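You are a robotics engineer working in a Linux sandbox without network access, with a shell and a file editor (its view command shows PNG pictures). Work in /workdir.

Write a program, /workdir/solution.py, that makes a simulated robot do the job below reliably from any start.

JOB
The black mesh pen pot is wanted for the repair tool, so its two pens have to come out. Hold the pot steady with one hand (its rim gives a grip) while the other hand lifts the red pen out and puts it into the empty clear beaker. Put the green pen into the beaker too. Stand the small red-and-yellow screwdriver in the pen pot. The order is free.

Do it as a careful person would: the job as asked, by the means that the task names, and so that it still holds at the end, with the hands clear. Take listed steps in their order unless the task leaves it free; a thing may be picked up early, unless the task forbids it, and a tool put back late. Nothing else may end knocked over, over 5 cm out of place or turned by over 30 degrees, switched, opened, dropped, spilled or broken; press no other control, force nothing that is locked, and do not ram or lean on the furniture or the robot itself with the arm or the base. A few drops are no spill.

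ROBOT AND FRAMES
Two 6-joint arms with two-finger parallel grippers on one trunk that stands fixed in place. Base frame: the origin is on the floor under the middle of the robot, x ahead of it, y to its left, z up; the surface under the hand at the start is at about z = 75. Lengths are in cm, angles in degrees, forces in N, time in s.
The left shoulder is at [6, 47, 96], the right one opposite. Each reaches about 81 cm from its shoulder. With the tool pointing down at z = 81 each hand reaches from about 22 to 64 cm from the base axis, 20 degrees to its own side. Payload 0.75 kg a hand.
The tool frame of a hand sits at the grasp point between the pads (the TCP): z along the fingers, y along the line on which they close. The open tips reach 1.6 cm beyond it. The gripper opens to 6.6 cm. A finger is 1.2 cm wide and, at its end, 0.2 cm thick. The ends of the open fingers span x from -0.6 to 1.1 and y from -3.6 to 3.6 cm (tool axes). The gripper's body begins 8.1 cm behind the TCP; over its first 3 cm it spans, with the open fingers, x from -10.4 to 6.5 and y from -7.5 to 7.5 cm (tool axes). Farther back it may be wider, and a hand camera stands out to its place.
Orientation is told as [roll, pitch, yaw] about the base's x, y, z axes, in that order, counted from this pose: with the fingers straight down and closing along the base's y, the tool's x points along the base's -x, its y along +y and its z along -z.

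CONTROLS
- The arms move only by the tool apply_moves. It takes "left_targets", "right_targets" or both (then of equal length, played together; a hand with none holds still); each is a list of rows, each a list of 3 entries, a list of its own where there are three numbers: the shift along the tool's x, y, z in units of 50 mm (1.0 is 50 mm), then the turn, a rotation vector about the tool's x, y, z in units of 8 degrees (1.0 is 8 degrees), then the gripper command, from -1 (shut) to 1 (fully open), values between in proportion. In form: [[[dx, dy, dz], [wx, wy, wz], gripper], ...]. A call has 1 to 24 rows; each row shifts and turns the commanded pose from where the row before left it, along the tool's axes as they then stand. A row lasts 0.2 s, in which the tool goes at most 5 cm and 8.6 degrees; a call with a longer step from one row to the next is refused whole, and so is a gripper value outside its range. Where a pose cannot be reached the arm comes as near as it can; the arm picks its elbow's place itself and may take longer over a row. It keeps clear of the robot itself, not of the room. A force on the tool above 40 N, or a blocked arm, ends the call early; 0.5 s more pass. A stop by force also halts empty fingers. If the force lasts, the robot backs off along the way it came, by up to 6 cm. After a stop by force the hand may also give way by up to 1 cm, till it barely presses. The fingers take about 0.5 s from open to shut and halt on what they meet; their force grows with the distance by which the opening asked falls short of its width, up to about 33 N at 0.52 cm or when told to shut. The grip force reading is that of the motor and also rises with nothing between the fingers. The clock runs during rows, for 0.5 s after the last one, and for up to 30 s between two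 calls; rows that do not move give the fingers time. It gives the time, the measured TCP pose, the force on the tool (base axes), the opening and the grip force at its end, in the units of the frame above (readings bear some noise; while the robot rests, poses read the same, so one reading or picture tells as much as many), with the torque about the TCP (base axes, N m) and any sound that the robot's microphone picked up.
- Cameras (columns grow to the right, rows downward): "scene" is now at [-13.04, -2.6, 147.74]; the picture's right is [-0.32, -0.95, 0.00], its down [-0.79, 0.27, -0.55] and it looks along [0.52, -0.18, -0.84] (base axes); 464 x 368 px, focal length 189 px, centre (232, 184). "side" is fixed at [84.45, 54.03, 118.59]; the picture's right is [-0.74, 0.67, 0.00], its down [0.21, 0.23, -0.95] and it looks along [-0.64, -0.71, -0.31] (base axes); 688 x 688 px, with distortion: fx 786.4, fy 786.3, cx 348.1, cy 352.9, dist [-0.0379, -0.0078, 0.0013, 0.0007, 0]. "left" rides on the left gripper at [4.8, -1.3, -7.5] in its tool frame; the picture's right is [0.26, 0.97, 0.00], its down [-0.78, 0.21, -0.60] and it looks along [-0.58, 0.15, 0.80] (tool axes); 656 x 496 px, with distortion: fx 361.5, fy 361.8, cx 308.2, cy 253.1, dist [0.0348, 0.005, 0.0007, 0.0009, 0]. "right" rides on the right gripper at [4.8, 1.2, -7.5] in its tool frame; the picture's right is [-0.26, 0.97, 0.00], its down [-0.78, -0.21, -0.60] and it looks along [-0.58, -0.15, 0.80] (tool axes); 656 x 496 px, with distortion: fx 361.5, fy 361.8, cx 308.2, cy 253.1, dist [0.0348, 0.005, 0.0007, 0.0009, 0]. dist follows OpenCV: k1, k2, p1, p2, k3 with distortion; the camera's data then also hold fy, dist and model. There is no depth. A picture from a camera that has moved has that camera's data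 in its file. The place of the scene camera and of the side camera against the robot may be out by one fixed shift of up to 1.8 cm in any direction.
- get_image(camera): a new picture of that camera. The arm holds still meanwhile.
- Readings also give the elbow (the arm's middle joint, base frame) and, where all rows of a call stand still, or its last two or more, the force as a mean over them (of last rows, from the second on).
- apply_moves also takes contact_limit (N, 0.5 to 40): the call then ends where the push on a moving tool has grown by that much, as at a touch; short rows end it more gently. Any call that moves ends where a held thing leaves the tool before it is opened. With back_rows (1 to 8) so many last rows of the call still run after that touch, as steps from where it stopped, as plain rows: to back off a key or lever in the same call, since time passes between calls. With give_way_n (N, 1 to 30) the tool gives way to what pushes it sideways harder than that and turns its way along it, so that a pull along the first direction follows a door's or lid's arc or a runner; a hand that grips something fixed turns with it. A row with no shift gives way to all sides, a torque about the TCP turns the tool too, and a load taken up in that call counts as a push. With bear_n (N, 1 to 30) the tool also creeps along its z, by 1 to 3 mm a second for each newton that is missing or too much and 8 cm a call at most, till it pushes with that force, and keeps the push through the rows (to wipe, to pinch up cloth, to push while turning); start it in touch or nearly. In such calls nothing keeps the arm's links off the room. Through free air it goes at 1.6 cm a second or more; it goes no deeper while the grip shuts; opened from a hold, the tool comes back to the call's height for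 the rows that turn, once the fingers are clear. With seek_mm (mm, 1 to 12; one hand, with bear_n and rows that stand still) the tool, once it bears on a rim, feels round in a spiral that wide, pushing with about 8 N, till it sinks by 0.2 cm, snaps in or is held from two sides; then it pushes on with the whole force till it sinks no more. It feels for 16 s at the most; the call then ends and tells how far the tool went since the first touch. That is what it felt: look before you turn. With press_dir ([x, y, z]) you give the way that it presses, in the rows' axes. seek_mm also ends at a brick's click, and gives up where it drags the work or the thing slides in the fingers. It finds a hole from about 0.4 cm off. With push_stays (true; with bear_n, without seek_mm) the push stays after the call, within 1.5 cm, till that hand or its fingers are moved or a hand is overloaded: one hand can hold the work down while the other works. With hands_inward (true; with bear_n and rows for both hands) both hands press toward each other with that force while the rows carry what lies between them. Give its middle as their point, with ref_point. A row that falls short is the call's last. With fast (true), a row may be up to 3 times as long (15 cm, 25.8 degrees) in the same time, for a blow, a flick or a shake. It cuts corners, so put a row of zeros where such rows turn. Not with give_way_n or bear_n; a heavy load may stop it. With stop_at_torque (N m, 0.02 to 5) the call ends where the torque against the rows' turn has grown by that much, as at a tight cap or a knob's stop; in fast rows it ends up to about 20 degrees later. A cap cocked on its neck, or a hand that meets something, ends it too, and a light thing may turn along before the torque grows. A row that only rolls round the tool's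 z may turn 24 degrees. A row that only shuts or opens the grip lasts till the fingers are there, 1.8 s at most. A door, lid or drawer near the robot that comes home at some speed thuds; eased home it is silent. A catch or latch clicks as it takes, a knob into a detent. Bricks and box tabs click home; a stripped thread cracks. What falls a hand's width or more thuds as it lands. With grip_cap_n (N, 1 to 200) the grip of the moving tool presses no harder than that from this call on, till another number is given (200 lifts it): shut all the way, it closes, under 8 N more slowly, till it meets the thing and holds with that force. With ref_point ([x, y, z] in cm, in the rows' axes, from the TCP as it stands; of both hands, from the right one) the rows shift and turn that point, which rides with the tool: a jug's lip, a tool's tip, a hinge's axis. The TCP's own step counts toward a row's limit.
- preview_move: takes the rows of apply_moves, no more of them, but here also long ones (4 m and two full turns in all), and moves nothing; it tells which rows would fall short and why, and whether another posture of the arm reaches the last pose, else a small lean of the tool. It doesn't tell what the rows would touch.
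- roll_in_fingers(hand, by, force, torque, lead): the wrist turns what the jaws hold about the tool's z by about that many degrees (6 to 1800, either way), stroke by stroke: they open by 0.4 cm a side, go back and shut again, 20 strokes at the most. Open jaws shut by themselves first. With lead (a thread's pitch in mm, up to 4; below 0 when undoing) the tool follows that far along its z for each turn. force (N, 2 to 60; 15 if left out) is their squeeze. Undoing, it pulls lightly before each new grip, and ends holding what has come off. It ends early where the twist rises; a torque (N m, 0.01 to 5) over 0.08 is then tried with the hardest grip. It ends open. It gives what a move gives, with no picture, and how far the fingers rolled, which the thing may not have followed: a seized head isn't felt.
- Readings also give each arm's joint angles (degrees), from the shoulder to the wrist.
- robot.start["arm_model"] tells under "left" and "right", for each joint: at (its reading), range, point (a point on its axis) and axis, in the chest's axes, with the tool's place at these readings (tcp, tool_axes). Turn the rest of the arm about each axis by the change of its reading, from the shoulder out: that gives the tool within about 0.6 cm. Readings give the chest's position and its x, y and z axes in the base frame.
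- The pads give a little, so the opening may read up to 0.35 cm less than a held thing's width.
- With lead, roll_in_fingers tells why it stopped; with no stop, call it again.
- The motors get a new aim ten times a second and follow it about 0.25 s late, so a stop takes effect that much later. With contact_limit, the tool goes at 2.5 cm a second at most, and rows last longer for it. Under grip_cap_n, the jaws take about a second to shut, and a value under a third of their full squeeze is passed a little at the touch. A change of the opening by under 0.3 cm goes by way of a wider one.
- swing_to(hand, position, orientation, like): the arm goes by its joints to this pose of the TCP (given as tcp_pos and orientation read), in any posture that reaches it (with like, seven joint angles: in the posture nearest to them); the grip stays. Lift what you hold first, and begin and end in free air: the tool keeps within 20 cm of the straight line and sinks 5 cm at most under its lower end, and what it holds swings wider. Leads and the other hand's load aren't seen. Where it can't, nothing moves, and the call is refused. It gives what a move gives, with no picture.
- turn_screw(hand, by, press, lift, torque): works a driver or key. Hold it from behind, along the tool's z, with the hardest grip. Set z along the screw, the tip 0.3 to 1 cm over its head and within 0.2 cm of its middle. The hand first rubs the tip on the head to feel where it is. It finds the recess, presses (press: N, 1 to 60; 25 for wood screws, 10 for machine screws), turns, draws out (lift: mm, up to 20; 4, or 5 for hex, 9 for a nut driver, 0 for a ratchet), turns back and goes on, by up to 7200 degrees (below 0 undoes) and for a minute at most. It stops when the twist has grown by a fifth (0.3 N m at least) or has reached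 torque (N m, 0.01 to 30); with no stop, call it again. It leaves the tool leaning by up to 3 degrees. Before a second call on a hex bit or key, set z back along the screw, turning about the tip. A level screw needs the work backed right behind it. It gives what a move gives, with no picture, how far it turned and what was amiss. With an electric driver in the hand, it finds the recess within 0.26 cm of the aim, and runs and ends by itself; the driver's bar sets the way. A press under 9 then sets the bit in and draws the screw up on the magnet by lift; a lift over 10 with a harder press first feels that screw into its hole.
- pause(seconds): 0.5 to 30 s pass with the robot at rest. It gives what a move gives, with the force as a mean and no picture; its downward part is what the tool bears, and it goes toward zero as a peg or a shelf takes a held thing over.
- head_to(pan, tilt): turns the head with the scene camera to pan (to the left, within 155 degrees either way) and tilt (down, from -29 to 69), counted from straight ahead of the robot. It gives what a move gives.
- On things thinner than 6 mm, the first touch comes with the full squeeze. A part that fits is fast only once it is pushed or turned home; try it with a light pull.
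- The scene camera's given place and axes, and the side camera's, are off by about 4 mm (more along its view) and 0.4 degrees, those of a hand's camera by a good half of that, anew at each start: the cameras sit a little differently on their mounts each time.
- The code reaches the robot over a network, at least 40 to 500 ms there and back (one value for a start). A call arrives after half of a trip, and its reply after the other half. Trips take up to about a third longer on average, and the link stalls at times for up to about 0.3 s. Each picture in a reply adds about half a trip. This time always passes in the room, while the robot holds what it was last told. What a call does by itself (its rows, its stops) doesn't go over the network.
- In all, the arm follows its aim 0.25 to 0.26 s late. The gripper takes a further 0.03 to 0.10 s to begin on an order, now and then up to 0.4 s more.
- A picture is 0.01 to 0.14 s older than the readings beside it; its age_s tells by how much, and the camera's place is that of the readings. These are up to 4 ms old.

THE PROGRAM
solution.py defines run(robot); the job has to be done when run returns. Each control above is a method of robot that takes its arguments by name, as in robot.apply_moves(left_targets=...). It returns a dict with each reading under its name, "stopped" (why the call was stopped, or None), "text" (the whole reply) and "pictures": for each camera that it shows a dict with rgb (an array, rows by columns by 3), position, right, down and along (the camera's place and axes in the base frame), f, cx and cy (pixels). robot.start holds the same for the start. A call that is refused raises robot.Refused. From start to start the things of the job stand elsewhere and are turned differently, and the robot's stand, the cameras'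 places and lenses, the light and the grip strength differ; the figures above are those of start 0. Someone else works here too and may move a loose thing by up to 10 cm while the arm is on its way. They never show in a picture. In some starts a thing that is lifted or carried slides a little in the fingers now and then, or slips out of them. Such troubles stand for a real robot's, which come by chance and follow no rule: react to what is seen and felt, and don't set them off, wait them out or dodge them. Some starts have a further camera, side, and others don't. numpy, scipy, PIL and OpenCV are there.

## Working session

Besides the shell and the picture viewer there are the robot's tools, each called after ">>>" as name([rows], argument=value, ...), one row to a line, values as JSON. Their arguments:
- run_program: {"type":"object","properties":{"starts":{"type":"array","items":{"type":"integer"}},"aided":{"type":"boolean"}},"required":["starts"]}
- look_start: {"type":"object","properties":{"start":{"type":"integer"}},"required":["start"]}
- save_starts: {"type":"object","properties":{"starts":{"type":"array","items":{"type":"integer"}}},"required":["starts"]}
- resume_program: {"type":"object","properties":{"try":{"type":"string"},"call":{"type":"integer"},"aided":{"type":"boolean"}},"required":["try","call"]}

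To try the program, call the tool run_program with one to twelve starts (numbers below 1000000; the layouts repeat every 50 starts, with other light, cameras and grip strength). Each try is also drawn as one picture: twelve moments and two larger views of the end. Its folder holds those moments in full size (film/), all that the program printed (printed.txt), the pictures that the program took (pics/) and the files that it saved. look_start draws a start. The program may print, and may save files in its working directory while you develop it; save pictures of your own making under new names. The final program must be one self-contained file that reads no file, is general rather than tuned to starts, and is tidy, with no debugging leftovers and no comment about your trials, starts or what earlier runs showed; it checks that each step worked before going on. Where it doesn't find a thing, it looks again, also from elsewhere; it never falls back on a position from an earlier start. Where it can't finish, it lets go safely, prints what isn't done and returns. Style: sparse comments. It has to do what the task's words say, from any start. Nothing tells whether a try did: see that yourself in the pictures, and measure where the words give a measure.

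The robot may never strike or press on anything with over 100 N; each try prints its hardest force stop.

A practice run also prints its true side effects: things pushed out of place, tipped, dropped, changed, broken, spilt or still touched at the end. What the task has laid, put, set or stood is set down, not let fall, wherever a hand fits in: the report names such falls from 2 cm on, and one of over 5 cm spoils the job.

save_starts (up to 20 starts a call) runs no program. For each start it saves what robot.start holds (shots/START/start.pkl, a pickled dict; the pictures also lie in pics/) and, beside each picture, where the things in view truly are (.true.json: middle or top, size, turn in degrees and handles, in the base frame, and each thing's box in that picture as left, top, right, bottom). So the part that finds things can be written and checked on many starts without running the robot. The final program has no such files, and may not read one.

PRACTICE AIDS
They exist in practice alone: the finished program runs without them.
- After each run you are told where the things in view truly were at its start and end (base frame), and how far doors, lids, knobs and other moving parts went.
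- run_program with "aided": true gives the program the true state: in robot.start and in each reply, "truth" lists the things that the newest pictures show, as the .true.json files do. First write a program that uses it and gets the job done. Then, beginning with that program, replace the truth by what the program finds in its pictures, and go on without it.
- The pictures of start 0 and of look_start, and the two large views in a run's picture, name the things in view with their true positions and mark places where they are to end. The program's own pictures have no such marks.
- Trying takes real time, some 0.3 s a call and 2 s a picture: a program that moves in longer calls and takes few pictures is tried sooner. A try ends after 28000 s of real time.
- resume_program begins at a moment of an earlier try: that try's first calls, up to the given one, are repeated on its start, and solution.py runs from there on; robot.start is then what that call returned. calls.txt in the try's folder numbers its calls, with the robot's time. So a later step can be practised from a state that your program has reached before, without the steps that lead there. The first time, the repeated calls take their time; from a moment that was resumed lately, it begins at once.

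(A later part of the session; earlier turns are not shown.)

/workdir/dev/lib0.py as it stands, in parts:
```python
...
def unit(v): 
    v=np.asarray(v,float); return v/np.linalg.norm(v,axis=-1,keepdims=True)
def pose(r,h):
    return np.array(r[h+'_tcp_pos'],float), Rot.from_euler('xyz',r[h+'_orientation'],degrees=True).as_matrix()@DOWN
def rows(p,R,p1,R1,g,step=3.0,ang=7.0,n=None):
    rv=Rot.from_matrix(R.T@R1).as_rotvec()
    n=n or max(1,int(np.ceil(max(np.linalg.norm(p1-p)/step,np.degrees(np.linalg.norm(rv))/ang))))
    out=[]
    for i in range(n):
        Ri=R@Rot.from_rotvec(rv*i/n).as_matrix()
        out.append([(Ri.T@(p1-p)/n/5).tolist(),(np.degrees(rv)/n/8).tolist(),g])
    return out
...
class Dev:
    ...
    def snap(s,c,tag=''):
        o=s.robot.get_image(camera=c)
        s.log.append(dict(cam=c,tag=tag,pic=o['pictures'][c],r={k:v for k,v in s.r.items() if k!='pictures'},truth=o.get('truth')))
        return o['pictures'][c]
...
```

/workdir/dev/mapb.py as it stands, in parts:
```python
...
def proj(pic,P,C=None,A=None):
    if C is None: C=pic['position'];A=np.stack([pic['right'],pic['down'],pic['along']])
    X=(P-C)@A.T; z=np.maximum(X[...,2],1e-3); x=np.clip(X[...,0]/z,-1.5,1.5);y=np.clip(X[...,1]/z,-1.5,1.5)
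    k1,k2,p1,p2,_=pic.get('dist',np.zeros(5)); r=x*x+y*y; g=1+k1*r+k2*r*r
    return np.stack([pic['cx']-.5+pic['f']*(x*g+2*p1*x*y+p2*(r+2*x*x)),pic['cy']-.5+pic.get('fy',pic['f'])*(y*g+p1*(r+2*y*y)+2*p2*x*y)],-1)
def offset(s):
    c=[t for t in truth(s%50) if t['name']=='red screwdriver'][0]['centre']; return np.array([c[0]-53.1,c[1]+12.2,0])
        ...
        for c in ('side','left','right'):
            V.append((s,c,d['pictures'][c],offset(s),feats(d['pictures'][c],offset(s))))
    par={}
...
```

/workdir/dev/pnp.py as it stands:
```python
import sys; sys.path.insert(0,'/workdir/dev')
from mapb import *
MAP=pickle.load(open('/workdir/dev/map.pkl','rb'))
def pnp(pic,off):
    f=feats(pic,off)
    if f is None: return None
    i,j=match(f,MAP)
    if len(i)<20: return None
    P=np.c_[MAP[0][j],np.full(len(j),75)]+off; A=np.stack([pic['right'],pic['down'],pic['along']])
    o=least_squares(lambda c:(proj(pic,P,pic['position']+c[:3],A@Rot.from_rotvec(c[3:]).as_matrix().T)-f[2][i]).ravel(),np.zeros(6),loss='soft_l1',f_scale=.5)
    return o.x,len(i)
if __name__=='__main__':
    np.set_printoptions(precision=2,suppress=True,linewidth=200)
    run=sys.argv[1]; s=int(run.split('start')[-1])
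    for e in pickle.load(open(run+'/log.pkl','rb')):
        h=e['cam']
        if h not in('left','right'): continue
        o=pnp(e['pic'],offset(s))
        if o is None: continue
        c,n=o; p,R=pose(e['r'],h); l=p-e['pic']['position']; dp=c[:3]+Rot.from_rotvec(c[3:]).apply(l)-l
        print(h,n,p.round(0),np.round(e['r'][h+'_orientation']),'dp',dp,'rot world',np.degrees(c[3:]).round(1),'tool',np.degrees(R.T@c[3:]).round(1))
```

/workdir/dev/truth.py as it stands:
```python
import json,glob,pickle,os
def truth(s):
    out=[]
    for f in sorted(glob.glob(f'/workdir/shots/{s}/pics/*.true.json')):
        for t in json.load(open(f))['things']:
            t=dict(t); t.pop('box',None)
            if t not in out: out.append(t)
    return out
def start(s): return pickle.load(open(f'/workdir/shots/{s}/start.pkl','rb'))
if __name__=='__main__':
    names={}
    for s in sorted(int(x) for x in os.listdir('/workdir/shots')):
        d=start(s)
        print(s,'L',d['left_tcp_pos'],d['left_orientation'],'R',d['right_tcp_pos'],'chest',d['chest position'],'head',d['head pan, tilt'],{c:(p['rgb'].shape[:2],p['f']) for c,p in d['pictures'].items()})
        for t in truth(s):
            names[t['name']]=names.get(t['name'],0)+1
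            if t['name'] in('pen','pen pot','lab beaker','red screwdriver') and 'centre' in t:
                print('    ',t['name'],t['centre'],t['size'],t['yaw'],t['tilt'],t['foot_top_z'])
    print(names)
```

>>> run_program(starts=[32], aided=true)

```text
start 32: the program ran to its end; ended at 43 s after 35 calls; force stops 0; side effects: none; picture: runs/006_start32/film.png
truly, at the start (base frame, cm): pen pot middle [31.7, 5.1, 79.9], turned -12.0 degrees; pen middle [32.3, 4.1, 81.4], turned -11.0 degrees; beaker top [33.1, 29.7, 75.4], turned 65.0 degrees; pen middle [32.6, 5.9, 81.4], turned -15.0 degrees; red screwdriver middle [53.1, -7.2, 75.7], turned -151.0 degrees; pen pot top [31.7, 5.1, 75.4], turned -12.0 degrees; lab beaker middle [33.0, 29.5, 79.7], turned 65.0 degrees; thumb stick middle [42.6, 3.0, 78.2], turned to -0.0 degrees (shut 0.0, open 20.0); ribbon cable middle [45.4, 0.7, 77.7], turned to 0.1 degrees (shut 0.0, open 50.0); ribbon loop middle [47.1, -0.3, 78.1], turned to -0.0 degrees (shut 0.0, open 50.0); worn battery pack middle [41.8, 0.6, 75.3], turned -34.0 degrees; flex contact pad middle [49.6, -2.6, 78.3], turned to 1.5 degrees (shut 0.0, open 50.0); pair of tweezers middle [43.2, -14.9, 75.5], turned -134.0 degrees; tweezer leg middle [42.8, -16.1, 75.5], turned to -0.0 degrees (shut 0.0, open 4.0); thumb stick middle [48.7, 6.1, 78.3], turned to -0.0 degrees (shut 0.0, open 20.0); opened gamepad middle [46.6, 3.4, 76.6], turned -90.0 degrees
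truly, at the end (base frame, cm): pen pot middle [31.7, 5.1, 79.9], turned -12.0 degrees; pen middle [32.3, 4.1, 81.4], turned -11.0 degrees; beaker top [33.1, 29.7, 75.4], turned 65.0 degrees; pen middle [32.6, 5.9, 81.4], turned -15.0 degrees; red screwdriver middle [53.1, -7.2, 75.7], turned -151.0 degrees; pen pot top [31.7, 5.1, 75.4], turned -12.0 degrees; thumb stick middle [42.6, 3.0, 78.2], turned to -0.0 degrees (shut 0.0, open 20.0); thumb stick middle [48.7, 6.1, 78.3], turned to -0.0 degrees (shut 0.0, open 20.0); ribbon cable middle [45.4, 0.7, 77.7], turned to 0.1 degrees (shut 0.0, open 50.0); opened gamepad middle [46.6, 3.4, 76.6], turned -90.0 degrees; ribbon loop middle [47.1, -0.3, 78.1], turned to -0.0 degrees (shut 0.0, open 50.0); worn battery pack middle [41.8, 0.6, 75.3], turned -34.0 degrees; flex tail middle [52.3, 2.6, 78.4], turned to -0.0 degrees (shut 0.0, open 50.0); key board middle [50.6, 0.9, 77.2], turned -90.0 degrees; flex contact pad middle [49.6, -2.6, 78.3], turned to 1.5 degrees (shut 0.0, open 50.0); flex cable middle [52.7, 0.2, 78.1], turned to -0.0 degrees (shut 0.0, open 50.0)
truly, parts that move: thumb stick turns from 0 (shut) to 20 (open) degrees: -0 at the start, -0 to -0 on the way, -0 at the end; ribbon cable turns from 0 (shut) to 50 (open) degrees: 0.1 at the start, 0.1 to 0.1 on the way, 0.1 at the end; ribbon loop turns from 0 (shut) to 50 (open) degrees: -0 at the start, -0 to -0 on the way, -0 at the end; flex contact pad turns from 0 (shut) to 50 (open) degrees: 1.5 at the start, 1.5 to 1.5 on the way, 1.5 at the end; tweezer leg turns from 0 (shut) to 4 (open) degrees: -0 at the start, -0 to -0 on the way, -0 at the end; thumb stick turns from 0 (shut) to 20 (open) degrees: -0 at the start, -0 to -0 on the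 way, -0 at the end; test key slides from 0 (shut) to 2 (open) mm: -0 at the start, -0 to -0 on the way, -0 at the end; iron's power key slides from 0 (shut) to 2 (open) mm: -0 at the start, -0 to -0 on the way, -0 at the end
left [ 50.   4. 105.] err [-0.81 12.21 -0.08] [ -0.    0.4 -60.6] [35.5, 47.3, 0.0, 17.2, 0.1, 115.9, 44.9] ['left hand out of reach, approached as far as the arm can: row 14 (row 14: the arm is stretched; short by 1.3 cm and 6.0 degrees)']
left [ 50.  15. 102.] err [-0.8   1.2   3.09] [  2.5 -29.7   8.9] [35.5, 49.0, 0.0, 13.5, 0.1, 117.8, 44.5] ['left hand out of reach, approached as far as the arm can: row 1 (row 1: the arm is stretched; short by 0.9 cm and 6.0 degrees)']
```

```bash
cd /workdir && python3 dev/pnp.py runs/006_start32; python3 dev/pnp.py runs/004_start1
```

```text
left 162 [ 34.  24. 108.] [0. 0. 0.] dp [0.08 0.45 0.55] rot world [ 1.4  1.2 -0.8] tool [-1.4  1.2  0.8]
left 121 [ 34.  24. 101.] [-0. -0. -0.] dp [0.1  0.42 0.52] rot world [ 1.5  1.2 -0.8] tool [-1.5  1.2  0.8]
left 132 [ 34.  24. 107.] [1. 1. 0.] dp [0.08 0.39 0.56] rot world [ 1.4  1.2 -0.8] tool [-1.4  1.2  0.7]
left 104 [ 34.  24. 105.] [  0.   0. -30.] dp [0.17 0.44 0.57] rot world [ 1.3  1.1 -0.8] tool [-0.6  1.7  0.8]
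left 185 [ 48.  24. 105.] [ -0.  -0. -80.] dp [0.06 0.15 0.57] rot world [ 1.3  1.  -0.8] tool [0.8 1.4 0.8]
left 200 [ 48.  34. 104.] [ -1.   0. -80.] dp [0.1  0.1  0.52] rot world [ 0.9  1.2 -0.8] tool [1.  1.1 0.8]
left 66 [ 49.  16. 105.] [0. 0. 9.] dp [-0.11  0.53  0.35] rot world [ 1.3  1.4 -0.6] tool [-1.5  1.2  0.6]
left 73 [ 49.  16. 105.] [0. 0. 9.] dp [-0.12  0.41  0.26] rot world [ 1.5  1.3 -0.6] tool [-1.7  1.1  0.6]
left 71 [46. 21. 98.] [-29.   2.   9.] dp [-0.03  0.48  0.32] rot world [ 0.7  1.1 -1.5] tool [-0.9  1.6  0.8]
left 125 [39. 10. 93.] [-39.  -9.   8.] dp [-0.15  0.46  0.1 ] rot world [ 0.9  0.8 -1.7] tool [-0.7  1.7  1. ]
left 60 [40.  0. 94.] [ 35. -40. -72.] dp [0.22 0.5  0.39] rot world [ 1.8 -0.6  0.7] tool [-1.3  1.2  1.1]
left 60 [ 43. -12.  94.] [ 36. -49. -66.] dp [0.02 0.53 0.23] rot world [ 1.7 -0.3  1.1] tool [-1.4  1.1  0.9]
left 78 [ 31.  22. 102.] [  1. -30.   8.] dp [0.01 0.53 0.38] rot world [1.9 0.4 0. ] tool [-1.7  0.1  0.9]
left 95 [36.  7. 92.] [-20.   5.   2.] dp [0.06 0.57 0.2 ] rot world [ 1.1  0.8 -1.4] tool [-1.2  1.1  0.9]
left 42 [40.  6. 86.] [-20.   5.   2.] dp [0.06 0.59 0.26] rot world [ 1.1  0.9 -1.4] tool [-1.3  1.3  1. ]
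left 31 [41.  6. 86.] [-26.  20.  -5.] dp [0.13 0.6  0.31] rot world [ 0.6  0.7 -1.7] tool [-1.1  1.3  0.9]
right 129 [ 40. -25.  99.] [-1.  5. 21.] dp [ 0.34 -0.47  0.33] rot world [-2.6  0.7  2.3] tool [ 2.4  1.5 -2.1]
right 134 [ 40. -26.  99.] [-1.  5. 21.] dp [ 0.25 -0.51  0.35] rot world [-2.4  0.6  2.3] tool [ 2.2  1.4 -2.1]
right 126 [ 40. -26.  99.] [-1.  5. 21.] dp [ 0.27 -0.45  0.36] rot world [-2.5  0.6  2.3] tool [ 2.3  1.5 -2.1]
right 125 [ 40. -26.  99.] [-1.  5. 21.] dp [ 0.35 -0.46  0.35] rot world [-2.5  0.7  2.3] tool [ 2.3  1.5 -2.1]
right 112 [ 40. -25. 100.] [-1.  5. 21.] dp [ 0.27 -0.5   0.34] rot world [-2.4  0.5  2.3] tool [ 2.3  1.3 -2.1]
right 20 [ 46. -14.  88.] [  1. -32.  50.] dp [ 0.06 -0.33 -0.18] rot world [-2.1  0.9  3.8] tool [-1.4  2.2 -3.5]
left 71 [25. 16. 99.] [  0. -39. -65.] dp [-0.43 -0.03 -0.26] rot world [ 2.4 -3.  -3. ] tool [-1.   0.9  4.7]
left 61 [27. 13. 95.] [  1. -40. -65.] dp [-0.6  -0.17 -0.28] rot world [ 2.1 -2.8 -3.5] tool [-0.4  0.7  4.9]
left 25 [28. 11. 92.] [  0. -40. -65.] dp [-0.69 -0.26 -0.36] rot world [ 1.9 -2.7 -3.7] tool [-0.1  0.6  5. ]
left 21 [29.  9. 90.] [  0. -40. -65.] dp [-0.79 -0.31 -0.39] rot world [ 1.8 -2.7 -4. ] tool [0.1 0.5 5.1]
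left 121 [ 33.  26. 105.] [  0.  -0. -31.] dp [-0.04  0.2   0.11] rot world [ 3.1 -1.8 -2.4] tool [-3.6 -0.   2.4]
left 118 [33. 25. 97.] [  0.  -1. -30.] dp [-0.06  0.2   0.09] rot world [ 3.  -1.7 -3.1] tool [-3.4  0.   3.1]
left 102 [33. 25. 91.] [  0.  -1. -30.] dp [-0.1   0.2   0.04] rot world [ 2.7 -1.6 -3.7] tool [-3.1 -0.   3.7]
```

```bash
cd /workdir && python3 - <<'E'
import sys; sys.path.insert(0,'/workdir/dev')
from lib0 import *
L=pickle.load(open('runs/006_start32/log.pkl','rb'))
ims=[(255*(e['pic']['rgb'][...,::-1]/255.)**.6).astype(np.uint8) for e in L[-4:-1:2]]
cv2.imwrite('dev/m1.png',np.hstack(ims))
E
```

```text
(no output)
```

View /workdir/dev/m1.png

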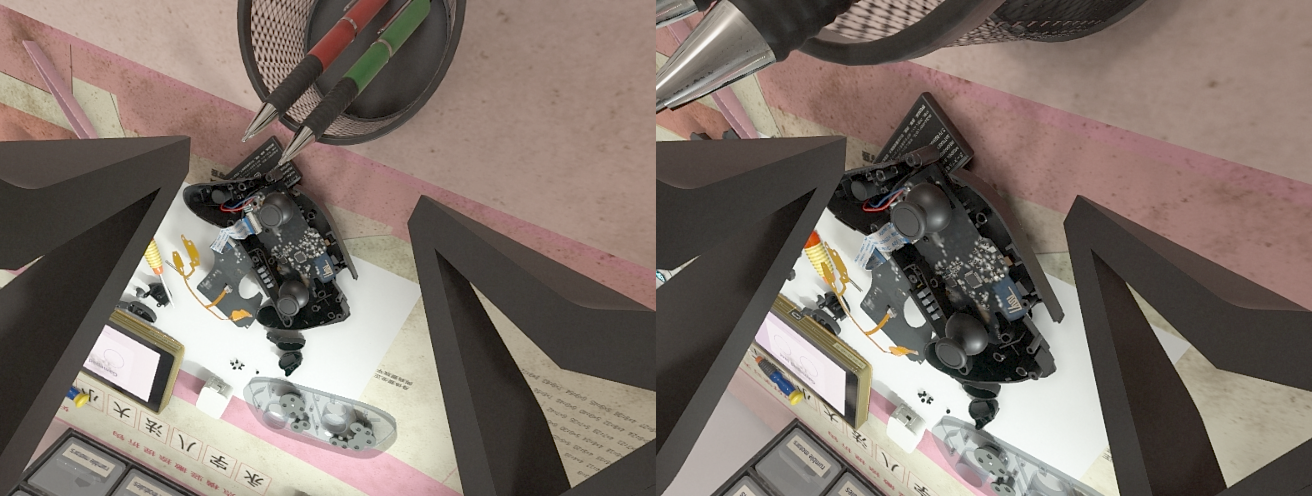

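```bash
cd /workdir && cat > dev/prof.py <<'E'
import sys; sys.path.insert(0,'/workdir/dev')
from pnp import *
def strip(pic,s,c,u,L=8,W=1.6,S=50):
    x,n=pnp(pic,offset(s)); C=pic['position']+x[:3]; A=np.stack([pic['right'],pic['down'],pic['along']])@Rot.from_rotvec(x[3:]).as_matrix().T
    c=np.array(c); v=unit(np.cross(u,c-C))
    a,b=np.meshgrid(np.arange(-L,L,1/S),np.arange(-W,W,1/S))
    uv=proj(pic,c+a[...,None]*u+b[...,None]*v,C,A).astype(np.float32)
    im=cv2.remap(pic['rgb'][...,::-1],uv[...,0],uv[...,1],cv2.INTER_CUBIC); im=(255*(im/255.)**.6).astype(np.uint8)
    for k in range(-L,L):
        im[::5,int((k+L)*S)]=(0,255,255); cv2.putText(im,str(k),(int((k+L)*S)+2,12),0,.4,(0,255,255))
    for k in(-1,-.5,0,.5,1): im[int((k+W)*S),::8]=(255,255,0)
    return im
def ax(t):
    y,e=np.radians([t['yaw'],t['tilt']]); return np.array([np.cos(y)*np.cos(e),np.sin(y)*np.cos(e),np.sin(e)])
def get(s,n): return [t for t in truth(s) if t['name']==n and 'centre' in t]
L=pickle.load(open('runs/006_start32/log.pkl','rb'))
o=[strip(L[-4]['pic'],32,t['centre'],ax(t)) for t in get(32,'pen')]
o+=[strip(start(1)['pictures']['right'],1,t['centre'],ax(t)) for t in get(1,'pen')]
t=get(1,'red screwdriver')[0]
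o+=[strip(start(1)['pictures']['side'],1,t['centre'],ax(t)),strip(start(6)['pictures']['side'],6,t['centre'],ax(t))]
cv2.imwrite('dev/m1.png',np.vstack([np.hstack(o[i:i+2]) for i in(0,2,4)]))
E
python3 dev/prof.py
```

```text
(no output)
```

View /workdir/dev/m1.png

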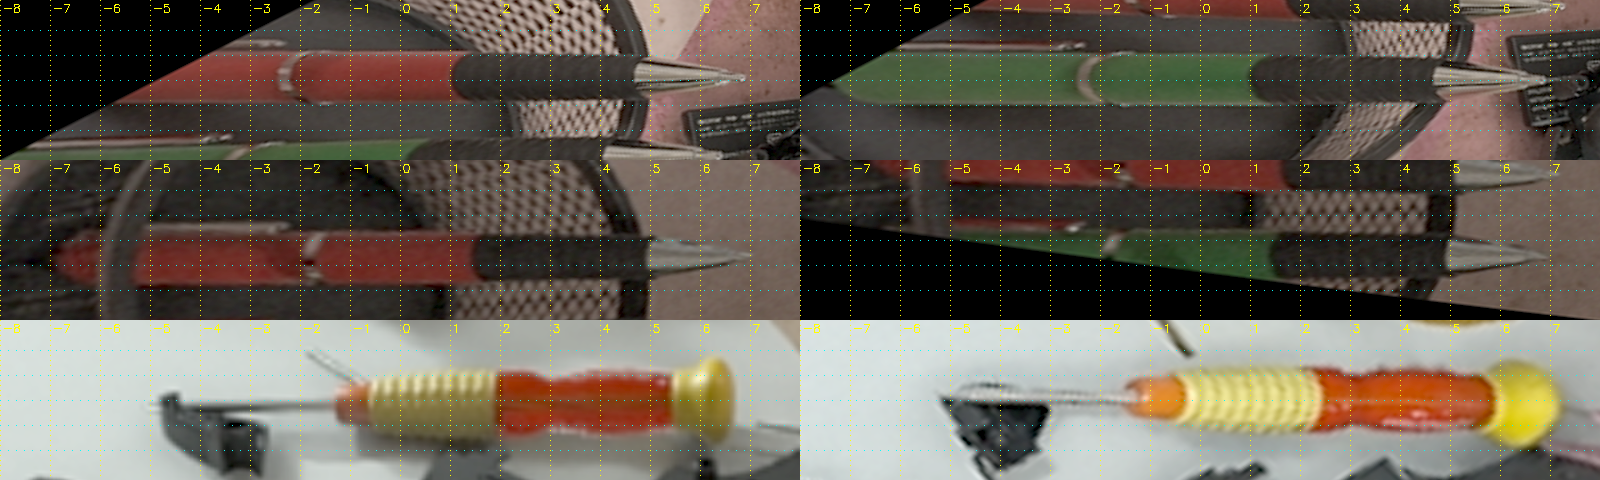

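```bash
mkdir -p /workdir/src && cd /workdir && cat > src/a_base.py <<'E'
"""Move two pens from the mesh pot to the beaker, then stand the screwdriver in the pot.

Lengths are in cm and angles in radians. The arms' readings are only roughly true, so every
grasp and every placing is aimed by fitting a model of the thing to the hand camera's picture.
"""
import cv2
import numpy as np
from numpy.linalg import norm
from scipy.spatial.transform import Rotation

DEG = np.pi / 180
UP = np.array([0.0, 0.0, 1.0])
TABLE = 75.0
STAND_FRONT, STAND_TOP = 16.5, 83.4
FULL_GAP = 6.6
RNG = np.random.default_rng(0)


class Trouble(Exception):
    """A step did not work out."""


def unit(v):
    v = np.asarray(v, float)
    return v / np.maximum(norm(v, axis=-1, keepdims=True), 1e-9)


def dot(a, b):
    return np.sum(a * b, axis=-1)


def turned(R, v):
    return np.einsum("...ij,...j->...i", R, v)


def inverse(R):
    return np.swapaxes(R, -1, -2)


def rotation(vector):
    vector = np.asarray(vector, float)
    return Rotation.from_rotvec(vector.reshape(-1, 3)).as_matrix().reshape(vector.shape + (3,))


def rotvec(R):
    return Rotation.from_matrix(R).as_rotvec()


def about(axis, angle):
    return rotation(np.multiply.outer(angle, np.eye(3)[axis]))


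def frame(z, x):
    z = unit(z)
    y = unit(np.cross(z, x))
    return np.stack(np.broadcast_arrays(np.cross(y, z), y, z), -1)


def heading(azimuth, lean=np.pi / 2):
    """The unit vector that leans from the vertical toward an azimuth."""
    parts = np.cos(azimuth) * np.sin(lean), np.sin(azimuth) * np.sin(lean), np.cos(lean)
    return np.stack(np.broadcast_arrays(*parts), -1)


def angle_between(a, b):
    return np.arccos(np.clip(dot(unit(a), unit(b)), -1, 1))


def outside(a, b):
    """Signed distance from the corner region a < 0, b < 0."""
    return np.hypot(np.maximum(a, 0), np.maximum(b, 0)) + np.minimum(np.maximum(a, b), 0)


def shortfall(value, wanted):
    return np.maximum(wanted - value, 0)


def distances(a, b):
    square = dot(a, a)[..., :, None] + dot(b, b)[..., None, :] - 2 * a @ inverse(b)
    return np.sqrt(np.maximum(square, 0))
E
cat > src/b_arm.py <<'E'
# ---------------------------------------------------------------- arms

# Spheres (x, y, z, radius) in the tool frame: camera housing, hand camera, wrist and rail.
HAND_BODY = np.array(
    [[x, y, z, 1.9] for x, z in ((-9.7, -11.1), (-7.7, -12.1)) for y in (-1, 1)]
    + [[-5, 0, -12.6, 1.9], [4.9, -1.1, -8, 1.4], [4.9, 1.1, -8, 1.4]]
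    + [[-0.7, 0, -12, 3.6], [0, 0, -16, 3.3], [0, 0, -20, 3.6]]
    + [[x, y, -9, 1.9] for x in (-1.8, 1.8) for y in (-6.3, -3.8, -1.3, 1.3, 3.8, 6.3)])
FINGER = np.array([
    [0.3, 0.2, 1.1, 0.65], [0.2, 0.4, 0.1, 0.85], [0.1, 0.8, -1.2, 1.15], [-0.9, 1.3, -2.8, 1.1],
    [0.8, 1.3, -2.8, 1.1], [-1.4, 1.7, -4.8, 1.5], [1.4, 1.7, -4.8, 1.5], [0, 1.7, -6.8, 2.1]])


class Arm:
    """Kinematics, shape and motion of one arm."""

    def __init__(self, robot, name):
        self.robot, self.name = robot, name
        model = robot.start["arm_model"][name]
        points = np.array(model["point"])
        self.shoulder = points[1] + robot.start["chest position"]
        sign = np.sign(model["axis"][0][2])
        self.signs = np.array([sign, 1, 1, sign, 1, sign])
        self.limits = np.delete(model["range"], 2, 0) * DEG
        self.upper, self.fore = norm(points[3] - points[1]), norm(points[5] - points[3])
        self.length = norm(model["tcp"] - points[5])
        self.crook = np.arctan2(*np.array([[1, 0, 0], [0, 0, 1]]) @ about(
            2, -sign * model["at"][0] * DEG) @ (points[3] - points[1])) - model["at"][1] * DEG
        self.read(robot.start)
        self.command = self.p, self.R
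        self.slack = np.zeros(6)
        self.opening = FULL_GAP
        self.load = np.zeros((0, 4))

    def read(self, reply):
        self.p = np.array(reply[self.name + "_tcp_pos"], float)
        self.R = Rotation.from_euler(
            "xyz", reply[self.name + "_orientation"], degrees=True).as_matrix() * [-1, 1, -1]
        self.gap = reply[self.name + "_finger_gap"]
        self.q = np.delete(reply[self.name + "_joint angles"], 2) * self.signs * DEG

    def forward(self, q):
        """TCP, tool axes, elbow and wrist at joint angles q."""
        q = np.moveaxis(q, -1, 0)
        elbow = self.shoulder + self.upper * heading(q[0], q[1] + self.crook)
        wrist = elbow + self.fore * heading(q[0], q[1] + q[2])
        R = about(2, q[0]) @ about(1, q[1] + q[2]) @ about(2, q[3])
        R = R @ about(1, q[4]) @ about(2, q[5])
        return wrist + self.length * R[..., 2], R, elbow, wrist

    def solve(self, p, R, near=None):
        """Joint angles for a pose, with the wrist posture nearest to `near`."""
        w = p - self.length * R[..., 2] - self.shoulder
        cosine = (dot(w, w) - self.upper ** 2 - self.fore ** 2) / (2 * self.upper * self.fore)
        bend = np.arccos(np.clip(cosine, -1, 1))
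        waist = np.arctan2(w[..., 1], w[..., 0])
        lift = np.arctan2(norm(w[..., :2], axis=-1), w[..., 2]) - np.arctan2(
            self.fore * np.sin(bend), self.upper + self.fore * np.cos(bend))
        M = inverse(about(2, waist) @ about(1, lift + bend)) @ R
        a, b = (np.stack([
            waist, lift - self.crook, bend + self.crook,
            np.arctan2(s * M[..., 1, 2], s * M[..., 0, 2]),
            s * np.arccos(np.clip(M[..., 2, 2], -1, 1)),
            np.arctan2(s * M[..., 2, 1], -s * M[..., 2, 0])], -1) for s in (1, -1))
        roll = 0 if near is None else near[..., 3]
        return np.where((abs(a[..., 3] - roll) < abs(b[..., 3] - roll))[..., None], a, b)

    def leeway(self, q):
        """How far the posture is from a joint's end or from full stretch."""
        ends = np.minimum(q - self.limits[:, 0], self.limits[:, 1] - q).min(-1) - 6 * DEG
        return np.minimum(ends, q[..., 2] - self.crook - 14 * DEG)

    def spheres(self, q, gap=None):
        """Centres and radii: body of the hand, links, fingers, load."""
        p, R, elbow, wrist = self.forward(q)
        finger = FINGER + [0, (max(self.gap, self.opening) if gap is None else gap) / 2, 0, 0]
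        local = np.vstack([HAND_BODY, finger, finger * [1, -1, 1, 1], self.load])
        hand = p[..., None, :] + local[:, :3] @ inverse(R)
        t = np.linspace(0.15, 1, 7)[:, None]
        fore = wrist[..., None, :] * (1 - t) + elbow[..., None, :] * t
        upper = elbow[..., None, :] * (1 - t[::2]) + self.shoulder * t[::2]
        return np.concatenate([fore, upper, hand], -2), np.r_[[3.8] * 7, [5] * 4, local[:, 3]]
E
cat > dev/ovl.py <<'E'
import sys,pickle,types; sys.path.insert(0,'/workdir/dev')
exec(open('src/a_base.py').read()+open('src/b_arm.py').read())
from truth import start
from mapb import proj
rb=types.SimpleNamespace(start=start(1))
L=pickle.load(open('runs/004_start1/log.pkl','rb'))
out=[]
for e in [e for e in L if e['cam']=='side'][::2]:
    pic=dict(e['pic']); pic['position']=pic['position']+[0,0,-.7]
    im=(255*(pic['rgb'][...,::-1]/255.)**.55).astype(np.uint8).copy()
    for h in('right',):
        a=Arm(rb,h); a.read(e['r']); 
        print(a.forward(a.q)[0]-a.p,np.degrees(a.solve(a.p,a.R)-a.q).round(2),a.crook/DEG)
        for c,r in zip(*a.spheres(a.q,a.gap)):
            cv2.circle(im,proj(pic,c).astype(int),int(r*pic['f']/((c-pic['position'])@pic['along'])),(0,255,0),1)
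    cv2.polylines(im,[proj(pic,np.array([[16.5,y,83.4] for y in range(-30,60,5)])).astype(np.int32)],False,(0,0,255))
    out.append(im[:460,20:560])
cv2.imwrite('dev/m1.png',np.hstack(out))
E
python3 dev/ovl.py
```

```text
[-0.03701654 -0.02177925 -0.05031124] [ 0.    0.01 -0.11 -0.05  0.01  0.03] 11.226420177867666
[ 0.00579523 -0.00798129 -0.03529898] [ 0.05 -0.07  0.05 -0.08 -0.06  0.05] 11.226420177867666
[-0.0060851   0.00473819  0.00905082] [ 0.02 -0.04  0.06 -0.05 -0.1   0.12] 11.226420177867666
```

View /workdir/dev/m1.png

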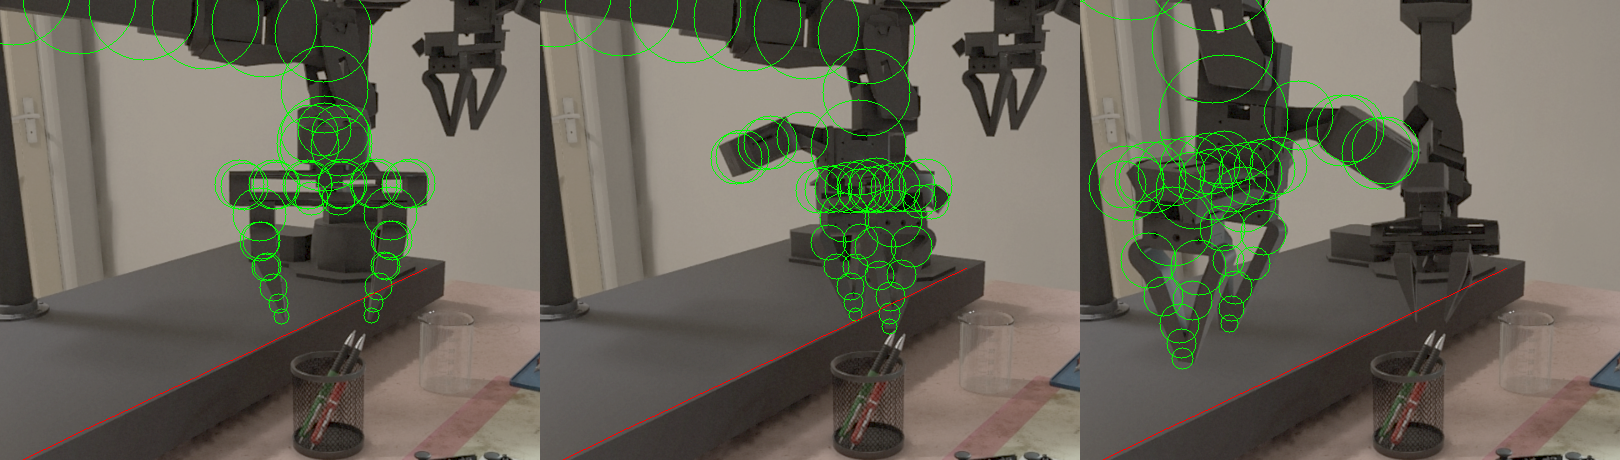

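```bash
cd /workdir && cat > dev/fing.py <<'E'
import sys; sys.path.insert(0,'/workdir/dev')
from mapb import *
from scipy.ndimage import map_coordinates
np.set_printoptions(precision=3,suppress=True,linewidth=200)
V=[]
for s in range(40):
    d=start(s)
    for h in('left','right'): V.append((len(V),d['pictures'][h],pose(d,h),d[h+'_finger_gap']))
for e in pickle.load(open('runs/004_start1/log.pkl','rb')):
    h=e['cam']
    if h!='side' and e['r'][h+'_finger_gap']>2 and e['tag'] in('fing','sd'): V+=[(2+(h=='right'),e['pic'],pose(e['r'],h),e['r'][h+'_finger_gap'])]*3
M={}
for k,pic,(p,R),g in V[:80]:
    M.setdefault(k%2,[]).append(np.r_[R.T@(pic['position']-p),(np.stack([pic['right'],pic['down'],pic['along']])@R).ravel()])
for k in M: print(np.mean(M[k],0),np.std(M[k],0).max()); M[k]=np.mean(M[k],0)
G=[cv2.GaussianBlur(v[1]['rgb'].max(-1).astype(np.float32),(0,0),1) for v in V]
def model(m,g):
    A=np.array([m[0],m[1],m[2]]); B=np.array([m[3],m[1],m[2]]); 
    A2=np.array([m[4],m[5],-3]); C=np.array([m[6],m[7],1]); C2=np.array([m[8],m[9],-2])
    P=[];T=[]
    for s in(1,-1):
        for a,b,t in((A,A2,np.linspace(.03,.9,24)),(A,B,np.linspace(.15,.85,8)),(C,C2,np.linspace(-.1,1,16))):
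            f=np.array([1,s,1]); P.append((a+t[:,None]*(b-a)+[0,g/2,0])*f); T.append(np.tile(unit(b-a)*f,(len(t),1)))
    return np.vstack(P),np.vstack(T)
def px(v,c,P): return proj(v[1],P,M[v[0]%2][:3]+c[:3],M[v[0]%2][3:].reshape(3,3)@Rot.from_rotvec(c[3:]).as_matrix().T)
m=np.array([-.3,0,1.6,.8,-2.1,.42,.9,.42,1.3,1.7]); c=np.zeros((80,6))
for rad in (30,16,8,4,3):
    obs=[]
    for v,g in zip(V,G):
        P,T=model(m,v[3]); u=px(v,c[v[0]],P); t=unit(px(v,c[v[0]],P+.01*T)-u); n=t[:,::-1]*[1,-1]
        cen=px(v,c[v[0]],np.c_[np.full(len(P),.2),np.sign(P[:,1])*(v[3]/2+.5),np.full(len(P),-.5)]); n*=np.sign(((u-cen)*n).sum(1))[:,None]
        k=np.arange(-rad-1,rad+1.1,.25); q=u[:,None]+k[:,None]*n[:,None]; I=map_coordinates(g,[q[...,1],q[...,0]],order=1,mode='nearest')
        if rad>4: I=np.log(I+15)
        D=I[:,8:]-I[:,:-8]; j=D.argmax(1); ok=(u>2).all(1)&(u<[653,493]).all(1)
        obs.append((u+n*k[4:-4][j][:,None],n*ok[:,None]))
    def r1(v,o,m,c): return ((px(v,c,model(m,v[3])[0])-o[0])*o[1]).sum(1)
    sig=np.array([.2,.2,.2,.004,.004,.004])
    def res(x):
        c=x[10:].reshape(80,6); r=np.concatenate([r1(v,o,x[:10],c[v[0]]) for v,o in zip(V,obs)])
        return np.r_[r,(c/sig).ravel(),(x[:10]-m)*1]
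    x=np.r_[m,c.ravel()]; rowv=np.r_[np.repeat([v[0] for v in V],96),np.repeat(np.arange(80),6),[-1]*10]
    for it in range(6):
        r=res(x); J=np.zeros((len(r),len(x)))
        for k in range(10): d=x.copy(); d[k]+=1e-5; J[:,k]=(res(d)-r)/1e-5
        for k in range(6):
            d=x.copy(); d[10+k::6]+=1e-5; col=(res(d)-r)/1e-5; i=np.where(rowv>=0)[0]; J[i,10+rowv[i]*6+k]=col[i]
        w=np.ones(len(r)); w[:len(V)*96]=1/(1+(r[:len(V)*96]/(rad/5))**2)
        x-=np.linalg.solve(J.T@(J*w[:,None]),J.T@(w*r))
    m=x[:10];c=x[10:].reshape(80,6); print(rad,m,np.median(abs(r[:len(V)*96])))
print(c[::2].mean(0),c[1::2].mean(0),c.std(0))
out=[]
for v in (V[0],V[5],V[-4]):
    im=(255*(v[1]['rgb'][...,::-1]/255.)**.55).astype(np.uint8).copy()
    for u in px(v,c[v[0]],model(m,v[3])[0]): cv2.circle(im,np.round(u).astype(int),1,(0,255,0))
    a=np.linspace(0,6.3,30)
    for s in(1,-1):
      for y in(.65,2.75):
        cv2.polylines(im,[px(v,c[v[0]],np.c_[1.75+.95*np.cos(a),np.full(30,s*(y+v[3]/2)),-5.1+.95*np.sin(a)]).astype(np.int32)],0,(0,0,255))
    out.append(im)
cv2.imwrite('dev/m1.png',cv2.resize(np.hstack(out),None,fx=.8,fy=.8,interpolation=cv2.INTER_AREA))
E
python3 dev/fing.py
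```

```text
[ 4.792 -1.281 -7.516  0.256  0.967  0.    -0.776  0.206 -0.597 -0.577  0.153  0.802] 0.06430898144516184
[ 4.762  1.214 -7.431 -0.256  0.967  0.    -0.776 -0.205 -0.597 -0.577 -0.153  0.802] 0.11862356460818876
30 [-0.228  0.029  1.79  -1.018 -1.995  0.546  0.816  0.852  1.527  1.852] 0.6056815912253468
16 [-0.268  0.021  1.437  8.86  -1.911  0.505  0.924  0.526  1.626  1.524] 0.5463598542253523
8 [-0.267  0.033  1.44   8.43  -1.836  0.466  0.908  0.58   1.567  1.721] 0.2887041896671553
4 [-0.284  0.028  1.419  8.126 -1.839  0.455  0.916  0.577  1.552  1.785] 0.22270629809073958
3 [-0.285  0.029  1.425  8.554 -1.838  0.453  0.912  0.592  1.544  1.809] 0.2255836723153474
[-0.038  0.034  0.038 -0.    -0.     0.   ] [ 0.038  0.052 -0.04  -0.001  0.     0.001] [0.193 0.154 0.244 0.002 0.001 0.003]
```

View /workdir/dev/m1.png

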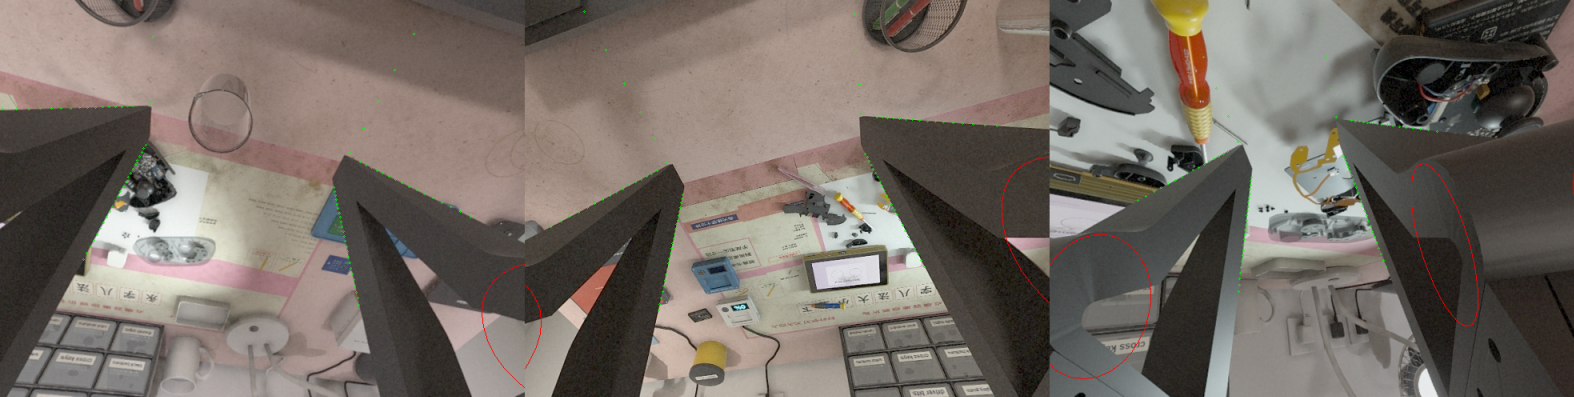

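```bash
cd /workdir && sed -i 's/np.sign(P\[:,1\])\*(v\[3\]\/2+.5),np.full(len(P),-.5)/np.sign(P[:,1])*(v[3]\/2+.7),np.full(len(P),0.)/' dev/fing.py && sed -i 's/^for k in M: print.*$/for k in M: print(np.unique(np.round(M[k],1)[:,:3],axis=0))/; s/^def px(v,c,P).*$/def px(v,c,P): return proj(v[1],P,v[2][1].T@(v[1]["position"]-v[2][0])+c[:3],np.stack([v[1]["right"],v[1]["down"],v[1]["along"]])@v[2][1]@Rot.from_rotvec(c[3:]).as_matrix().T)/; s/1.75+.95/1.85+.95/;s/-5.1+.95/-5.3+.95/' dev/fing.py && python3 dev/fing.py
```

```text
[[ 4.7 -1.4 -7.5]
 [ 4.7 -1.3 -7.5]
 [ 4.7 -1.2 -7.5]
 [ 4.8 -1.4 -7.5]
 [ 4.8 -1.3 -7.5]
 [ 4.8 -1.2 -7.5]
 [ 4.8 -1.1 -7.5]
 [ 4.9 -1.3 -7.5]
 [ 4.9 -1.2 -7.5]
 [ 5.  -1.4 -7.4]]
[[ 4.6  1.2 -7.4]
 [ 4.6  1.3 -7.5]
 [ 4.6  1.3 -7.4]
 [ 4.6  1.4 -7.4]
 [ 4.7  1.1 -7.4]
 [ 4.7  1.2 -7.5]
 [ 4.7  1.2 -7.4]
 [ 4.7  1.4 -7.4]
 [ 4.8  1.  -7.4]
 [ 4.8  1.1 -7.5]
 [ 4.8  1.1 -7.4]
 [ 4.8  1.4 -7.4]
 [ 4.9  1.1 -7.4]
 [ 4.9  1.2 -7.4]
 [ 4.9  1.3 -7.4]
 [ 4.9  1.4 -7.5]
 [ 4.9  1.4 -7.4]]
30 [-0.219  0.016  1.806 -1.654 -2.06   0.576  0.849  0.801  1.59   1.706] 0.7685636640766045
16 [-0.419  0.089  1.402  6.322 -1.887  0.482  0.874  0.709  1.581  1.677] 0.6057266993074508
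8 [-0.352  0.064  1.335  4.881 -1.827  0.457  0.905  0.572  1.575  1.666] 0.385963205281981
4 [-0.33   0.038  1.303  2.041 -1.849  0.456  0.908  0.593  1.545  1.796] 0.3017465081792558
3 [-0.281  0.02   1.371 -0.413 -1.847  0.456  0.907  0.593  1.539  1.811] 0.3018612132094806
[-0.036  0.028  0.048 -0.001 -0.     0.   ] [ 0.039  0.053 -0.051 -0.001  0.     0.001] [0.194 0.168 0.25  0.002 0.001 0.003]
```

View /workdir/dev/m1.png

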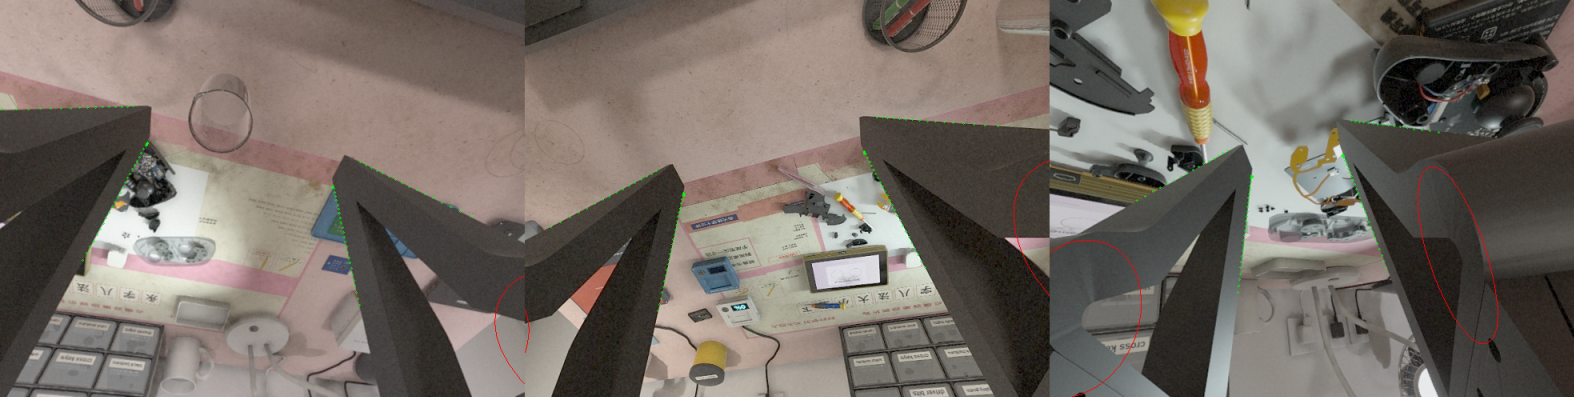

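```bash
cd /workdir && sed -i 's/B=np.array(\[m\[3\],/B=np.array([.75,/' dev/fing.py && python3 dev/fing.py | tail -3
```

```text
4 [-0.196  0.003  1.679  0.8   -1.827  0.446  0.927  0.526  1.569  1.711] 0.23535132805146466
3 [-0.195  0.002  1.674  0.8   -1.839  0.452  0.92   0.546  1.554  1.756] 0.2437978183445897
[-0.04   0.032  0.054 -0.    -0.     0.   ] [ 0.041  0.054 -0.057 -0.001  0.     0.001] [0.199 0.165 0.246 0.002 0.001 0.002]
```

```bash
cd /workdir && sed -i 's/STAND_FRONT, STAND_TOP = 16.5, 83.4/STAND_FRONT, STAND_TOP = 17.0, 83.5/' src/a_base.py && cat > src/c_move.py <<'E'

    def send(self, poses, opening=None, rest=2, **options):
        """Lead the commanded pose through the poses; False if the arm was stopped."""
        self.opening = self.opening if opening is None else opening
        grip = float(np.clip(2 * self.opening / FULL_GAP - 1, -1, 1))
        rows, (p0, R0) = [], self.command
        for p, R in list(poses) + [poses[-1] if poses else self.command] * rest:
            turn = rotvec(R0.T @ R) / (8 * DEG)
            rows.append([(R0.T @ (p - p0) / 5).tolist(), turn.tolist(), grip])
            p0, R0 = p, R
        self.command = p0, R0
        for first in range(0, len(rows), 24):
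            targets = {self.name + "_targets": rows[first:first + 24]}
            reply = self.robot.apply_moves(**targets, **options)
            self.read(reply)
            if reply["stopped"] or "out of reach" in reply["text"]:
                self.command = self.p, self.R
                return False
        return True

    def follow(self, corners, opening=None, step=3.0):
        """Go through postures, straight in joint space from one to the next."""
        poses, q = [], self.q
        for goal in corners:
            p, R = self.forward(np.linspace(q, goal, 21))[:2]
            shift = norm(np.diff(p, axis=0), axis=1).max() / step
            turn = max(norm(rotvec(inverse(R[:-1]) @ R[1:]), axis=1).max(), max(abs(goal - q)) / 20)
            count = int(20 * max(shift, turn / (6.5 * DEG))) + 1
            poses += zip(*self.forward(np.linspace(q, goal, count + 1))[:2])
            q = goal
        return self.send(poses, opening)

    def slide(self, p, R, step=1.0, **options):
        """Lead the commanded pose along a straight line."""
        p0, R0 = self.command
        turn = rotvec(R @ R0.T)
        count = int(max(norm(p - p0) / step, norm(turn) / (5 * DEG))) + 1
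        parts = np.arange(1, count + 1) / count
        return self.send([(p0 + t * (p - p0), rotation(t * turn) @ R0) for t in parts], **options)
E
cat > dev/collect.py <<'E'
def clearance(arm, q, other, cyl, gap=None):
    c, r = arm.spheres(q, gap)
    x, z = c[..., 0], c[..., 2]
    d = np.minimum(np.minimum(z - TABLE, 72 - x), np.minimum(outside(x - STAND_FRONT, z - STAND_TOP), outside(39 - x, z - 79)))
    for centre, radius, top in cyl:
        d = np.minimum(d, outside(norm(c[..., :2] - centre[:2], axis=-1) - radius, z - top))
    oc, orad = other.spheres(other.q)
    d = np.minimum(d, (distances(c, oc) - orad).min(-1) - 1)
    own = (distances(c[..., 11:15, :], c[..., :7, :])).min((-1, -2)) - 4.5
    return np.minimum((d - r).min(-1), own)
def route(arm, goal, clear):
    for n in (0, 60, 200):
        via = (arm.q + goal) / 2 + RNG.normal(size=(max(n,1), 6)) * (n>0) * np.array([.25, .3, .3, .4, .4, .3])
        via = via[np.argsort(norm(via - (arm.q + goal) / 2, axis=1))]
        for v in via:
            path = np.vstack([np.linspace(arm.q, v, 15), np.linspace(v, goal, 15)])[1:]
            if arm.leeway(v) > -0.1 and clear(path).min() > 1.5: return [v, goal]
def run(robot):
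    T = robot.start['truth']; get = lambda n: np.array([t for t in T if t['name'] == n and 'centre' in t][0]['centre'])
    L, Rr = Arm(robot, 'left'), Arm(robot, 'right')
    pot, bk, sd = get('pen pot'), get('lab beaker'), get('red screwdriver')
    cyl = [(pot, 5, 88), (bk, 4, 85)]
    def goto(a, q, opening=None):
        o = L if a is Rr else Rr
        path = route(a, q, lambda q: clearance(a, q, o, cyl))
        if path is None: print('no route'); return False
        ok = a.follow(path, opening)
        if not ok: print('STOP', robot.last['stopped'], [l for l in robot.last['text'].split('\n') if 'reach' in l])
        robot.note(kind='track', hand=a.name, goal=q, prev=path[0], q=a.q)
        return ok
    def view(a, target, dist, lean, px, opening=6.6):
        o = L if a is Rr else Rr
        pic = robot.start['pictures'][a.name]; a0 = Arm(robot, a.name)
        eye = a0.R.T @ (pic['position'] - a0.p); A = np.stack([pic['right'], pic['down'], pic['along']]) @ a0.R
        sight = A.T @ unit([(px[0] - 308) / 361, (px[1] - 253) / 361, 1]); n = 1500
        v = -heading(RNG.uniform(0, 7, n), RNG.uniform(*lean, n) * DEG)
        R = frame(v, RNG.normal(size=(n, 3))) @ frame(sight, [1, 0, 0]).T
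        p = target - v * dist - R @ eye; q = a.solve(p, R)
        q = q[(a.leeway(q) > 0) & (abs(q[:, 4]) > .3)]
        q = q[clearance(a, q, o, cyl) > 2.5] if len(q) else q
        if not len(q): print('no view', a.name, target, dist); return
        q = q[np.argmin(norm((q - a.q) * [1, 1, 1, .7, .5, .4], axis=1))]
        if goto(a, q, opening): robot.get_image(camera=a.name)
    park = np.array([10, -5, 85, 0, 90, 10]) * DEG
    goto(Rr, park)
    view(L, np.array([29, 15, 84.6]), 38, (0, 25), (308, 130))
    view(L, np.array([29, -5, 84.6]), 36, (15, 40), (308, 130))
    view(L, bk + [0, 0, 4.8], 20, (10, 50), (308, 90), 1.0)
    view(L, pot + [0, 0, 4], 20, (5, 35), (308, 150))
    view(L, pot + [0, 0, 4.9], 16, (45, 75), (308, 110), 3.0)
    goto(L, park * [-1, 1, 1, 1, 1, -1])
    robot.head_to(pan=0, tilt=57); robot.get_image(camera='scene')
    view(Rr, np.array([29, -8, 84.6]), 38, (0, 25), (308, 130))
    view(Rr, pot + [0, 0, 4], 19, (0, 20), (308, 150))
    view(Rr, sd, 24, (20, 70), (308, 110), 3.0)
E
cat > dev/wrap.py <<'E'
import pickle,glob,traceback,time
class Rec:
    def __init__(s,robot):
        s._r=robot; s.start=robot.start; s.Refused=robot.Refused; s.log=[]; s.last=robot.start
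    def note(s,**k): s.log.append(('note',k,None))
    def __getattr__(s,n):
        def f(**k):
            o=getattr(s._r,n)(**k); s.log.append((n,k,o))
            if n!='get_image': s.last=o
            ex=[l for l in o['text'].split('\n') if any(w in l for w in('reach','sound','heard','slip','left the'))]
            if o['stopped'] or ex: print('  [call',len([e for e in s.log if e[0]!='note']),n,o['stopped'],ex,']')
            return o
        return f
def load(files):
    g={}
    src='\n\n'.join(open(f).read() for f in files).replace('\n\n\n\n    def','\n\n    def')
    open('/tmp/built.py','w').write(src)
    exec(compile(src,'/tmp/built.py','exec'),g); return g
def go(robot,files):
    g=load(files); r=Rec(robot)
    try: g['run'](r)
    finally:
        for n,k,o in r.log:
            if o: o.pop('text',None) if n=='get_image' else None
        pickle.dump((robot.start,r.log),open('log.pkl','wb'))
E
cat > solution.py <<'E'
import sys; sys.path.insert(0,'/workdir/dev')
import wrap
def run(robot):
    wrap.go(robot,['/workdir/src/a_base.py','/workdir/src/b_arm.py','/workdir/src/c_move.py','/workdir/dev/collect.py'])
E
df -h /workdir | tail -1
```

```text
/dev/vda        252G  1.7G   80G   3% /
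```

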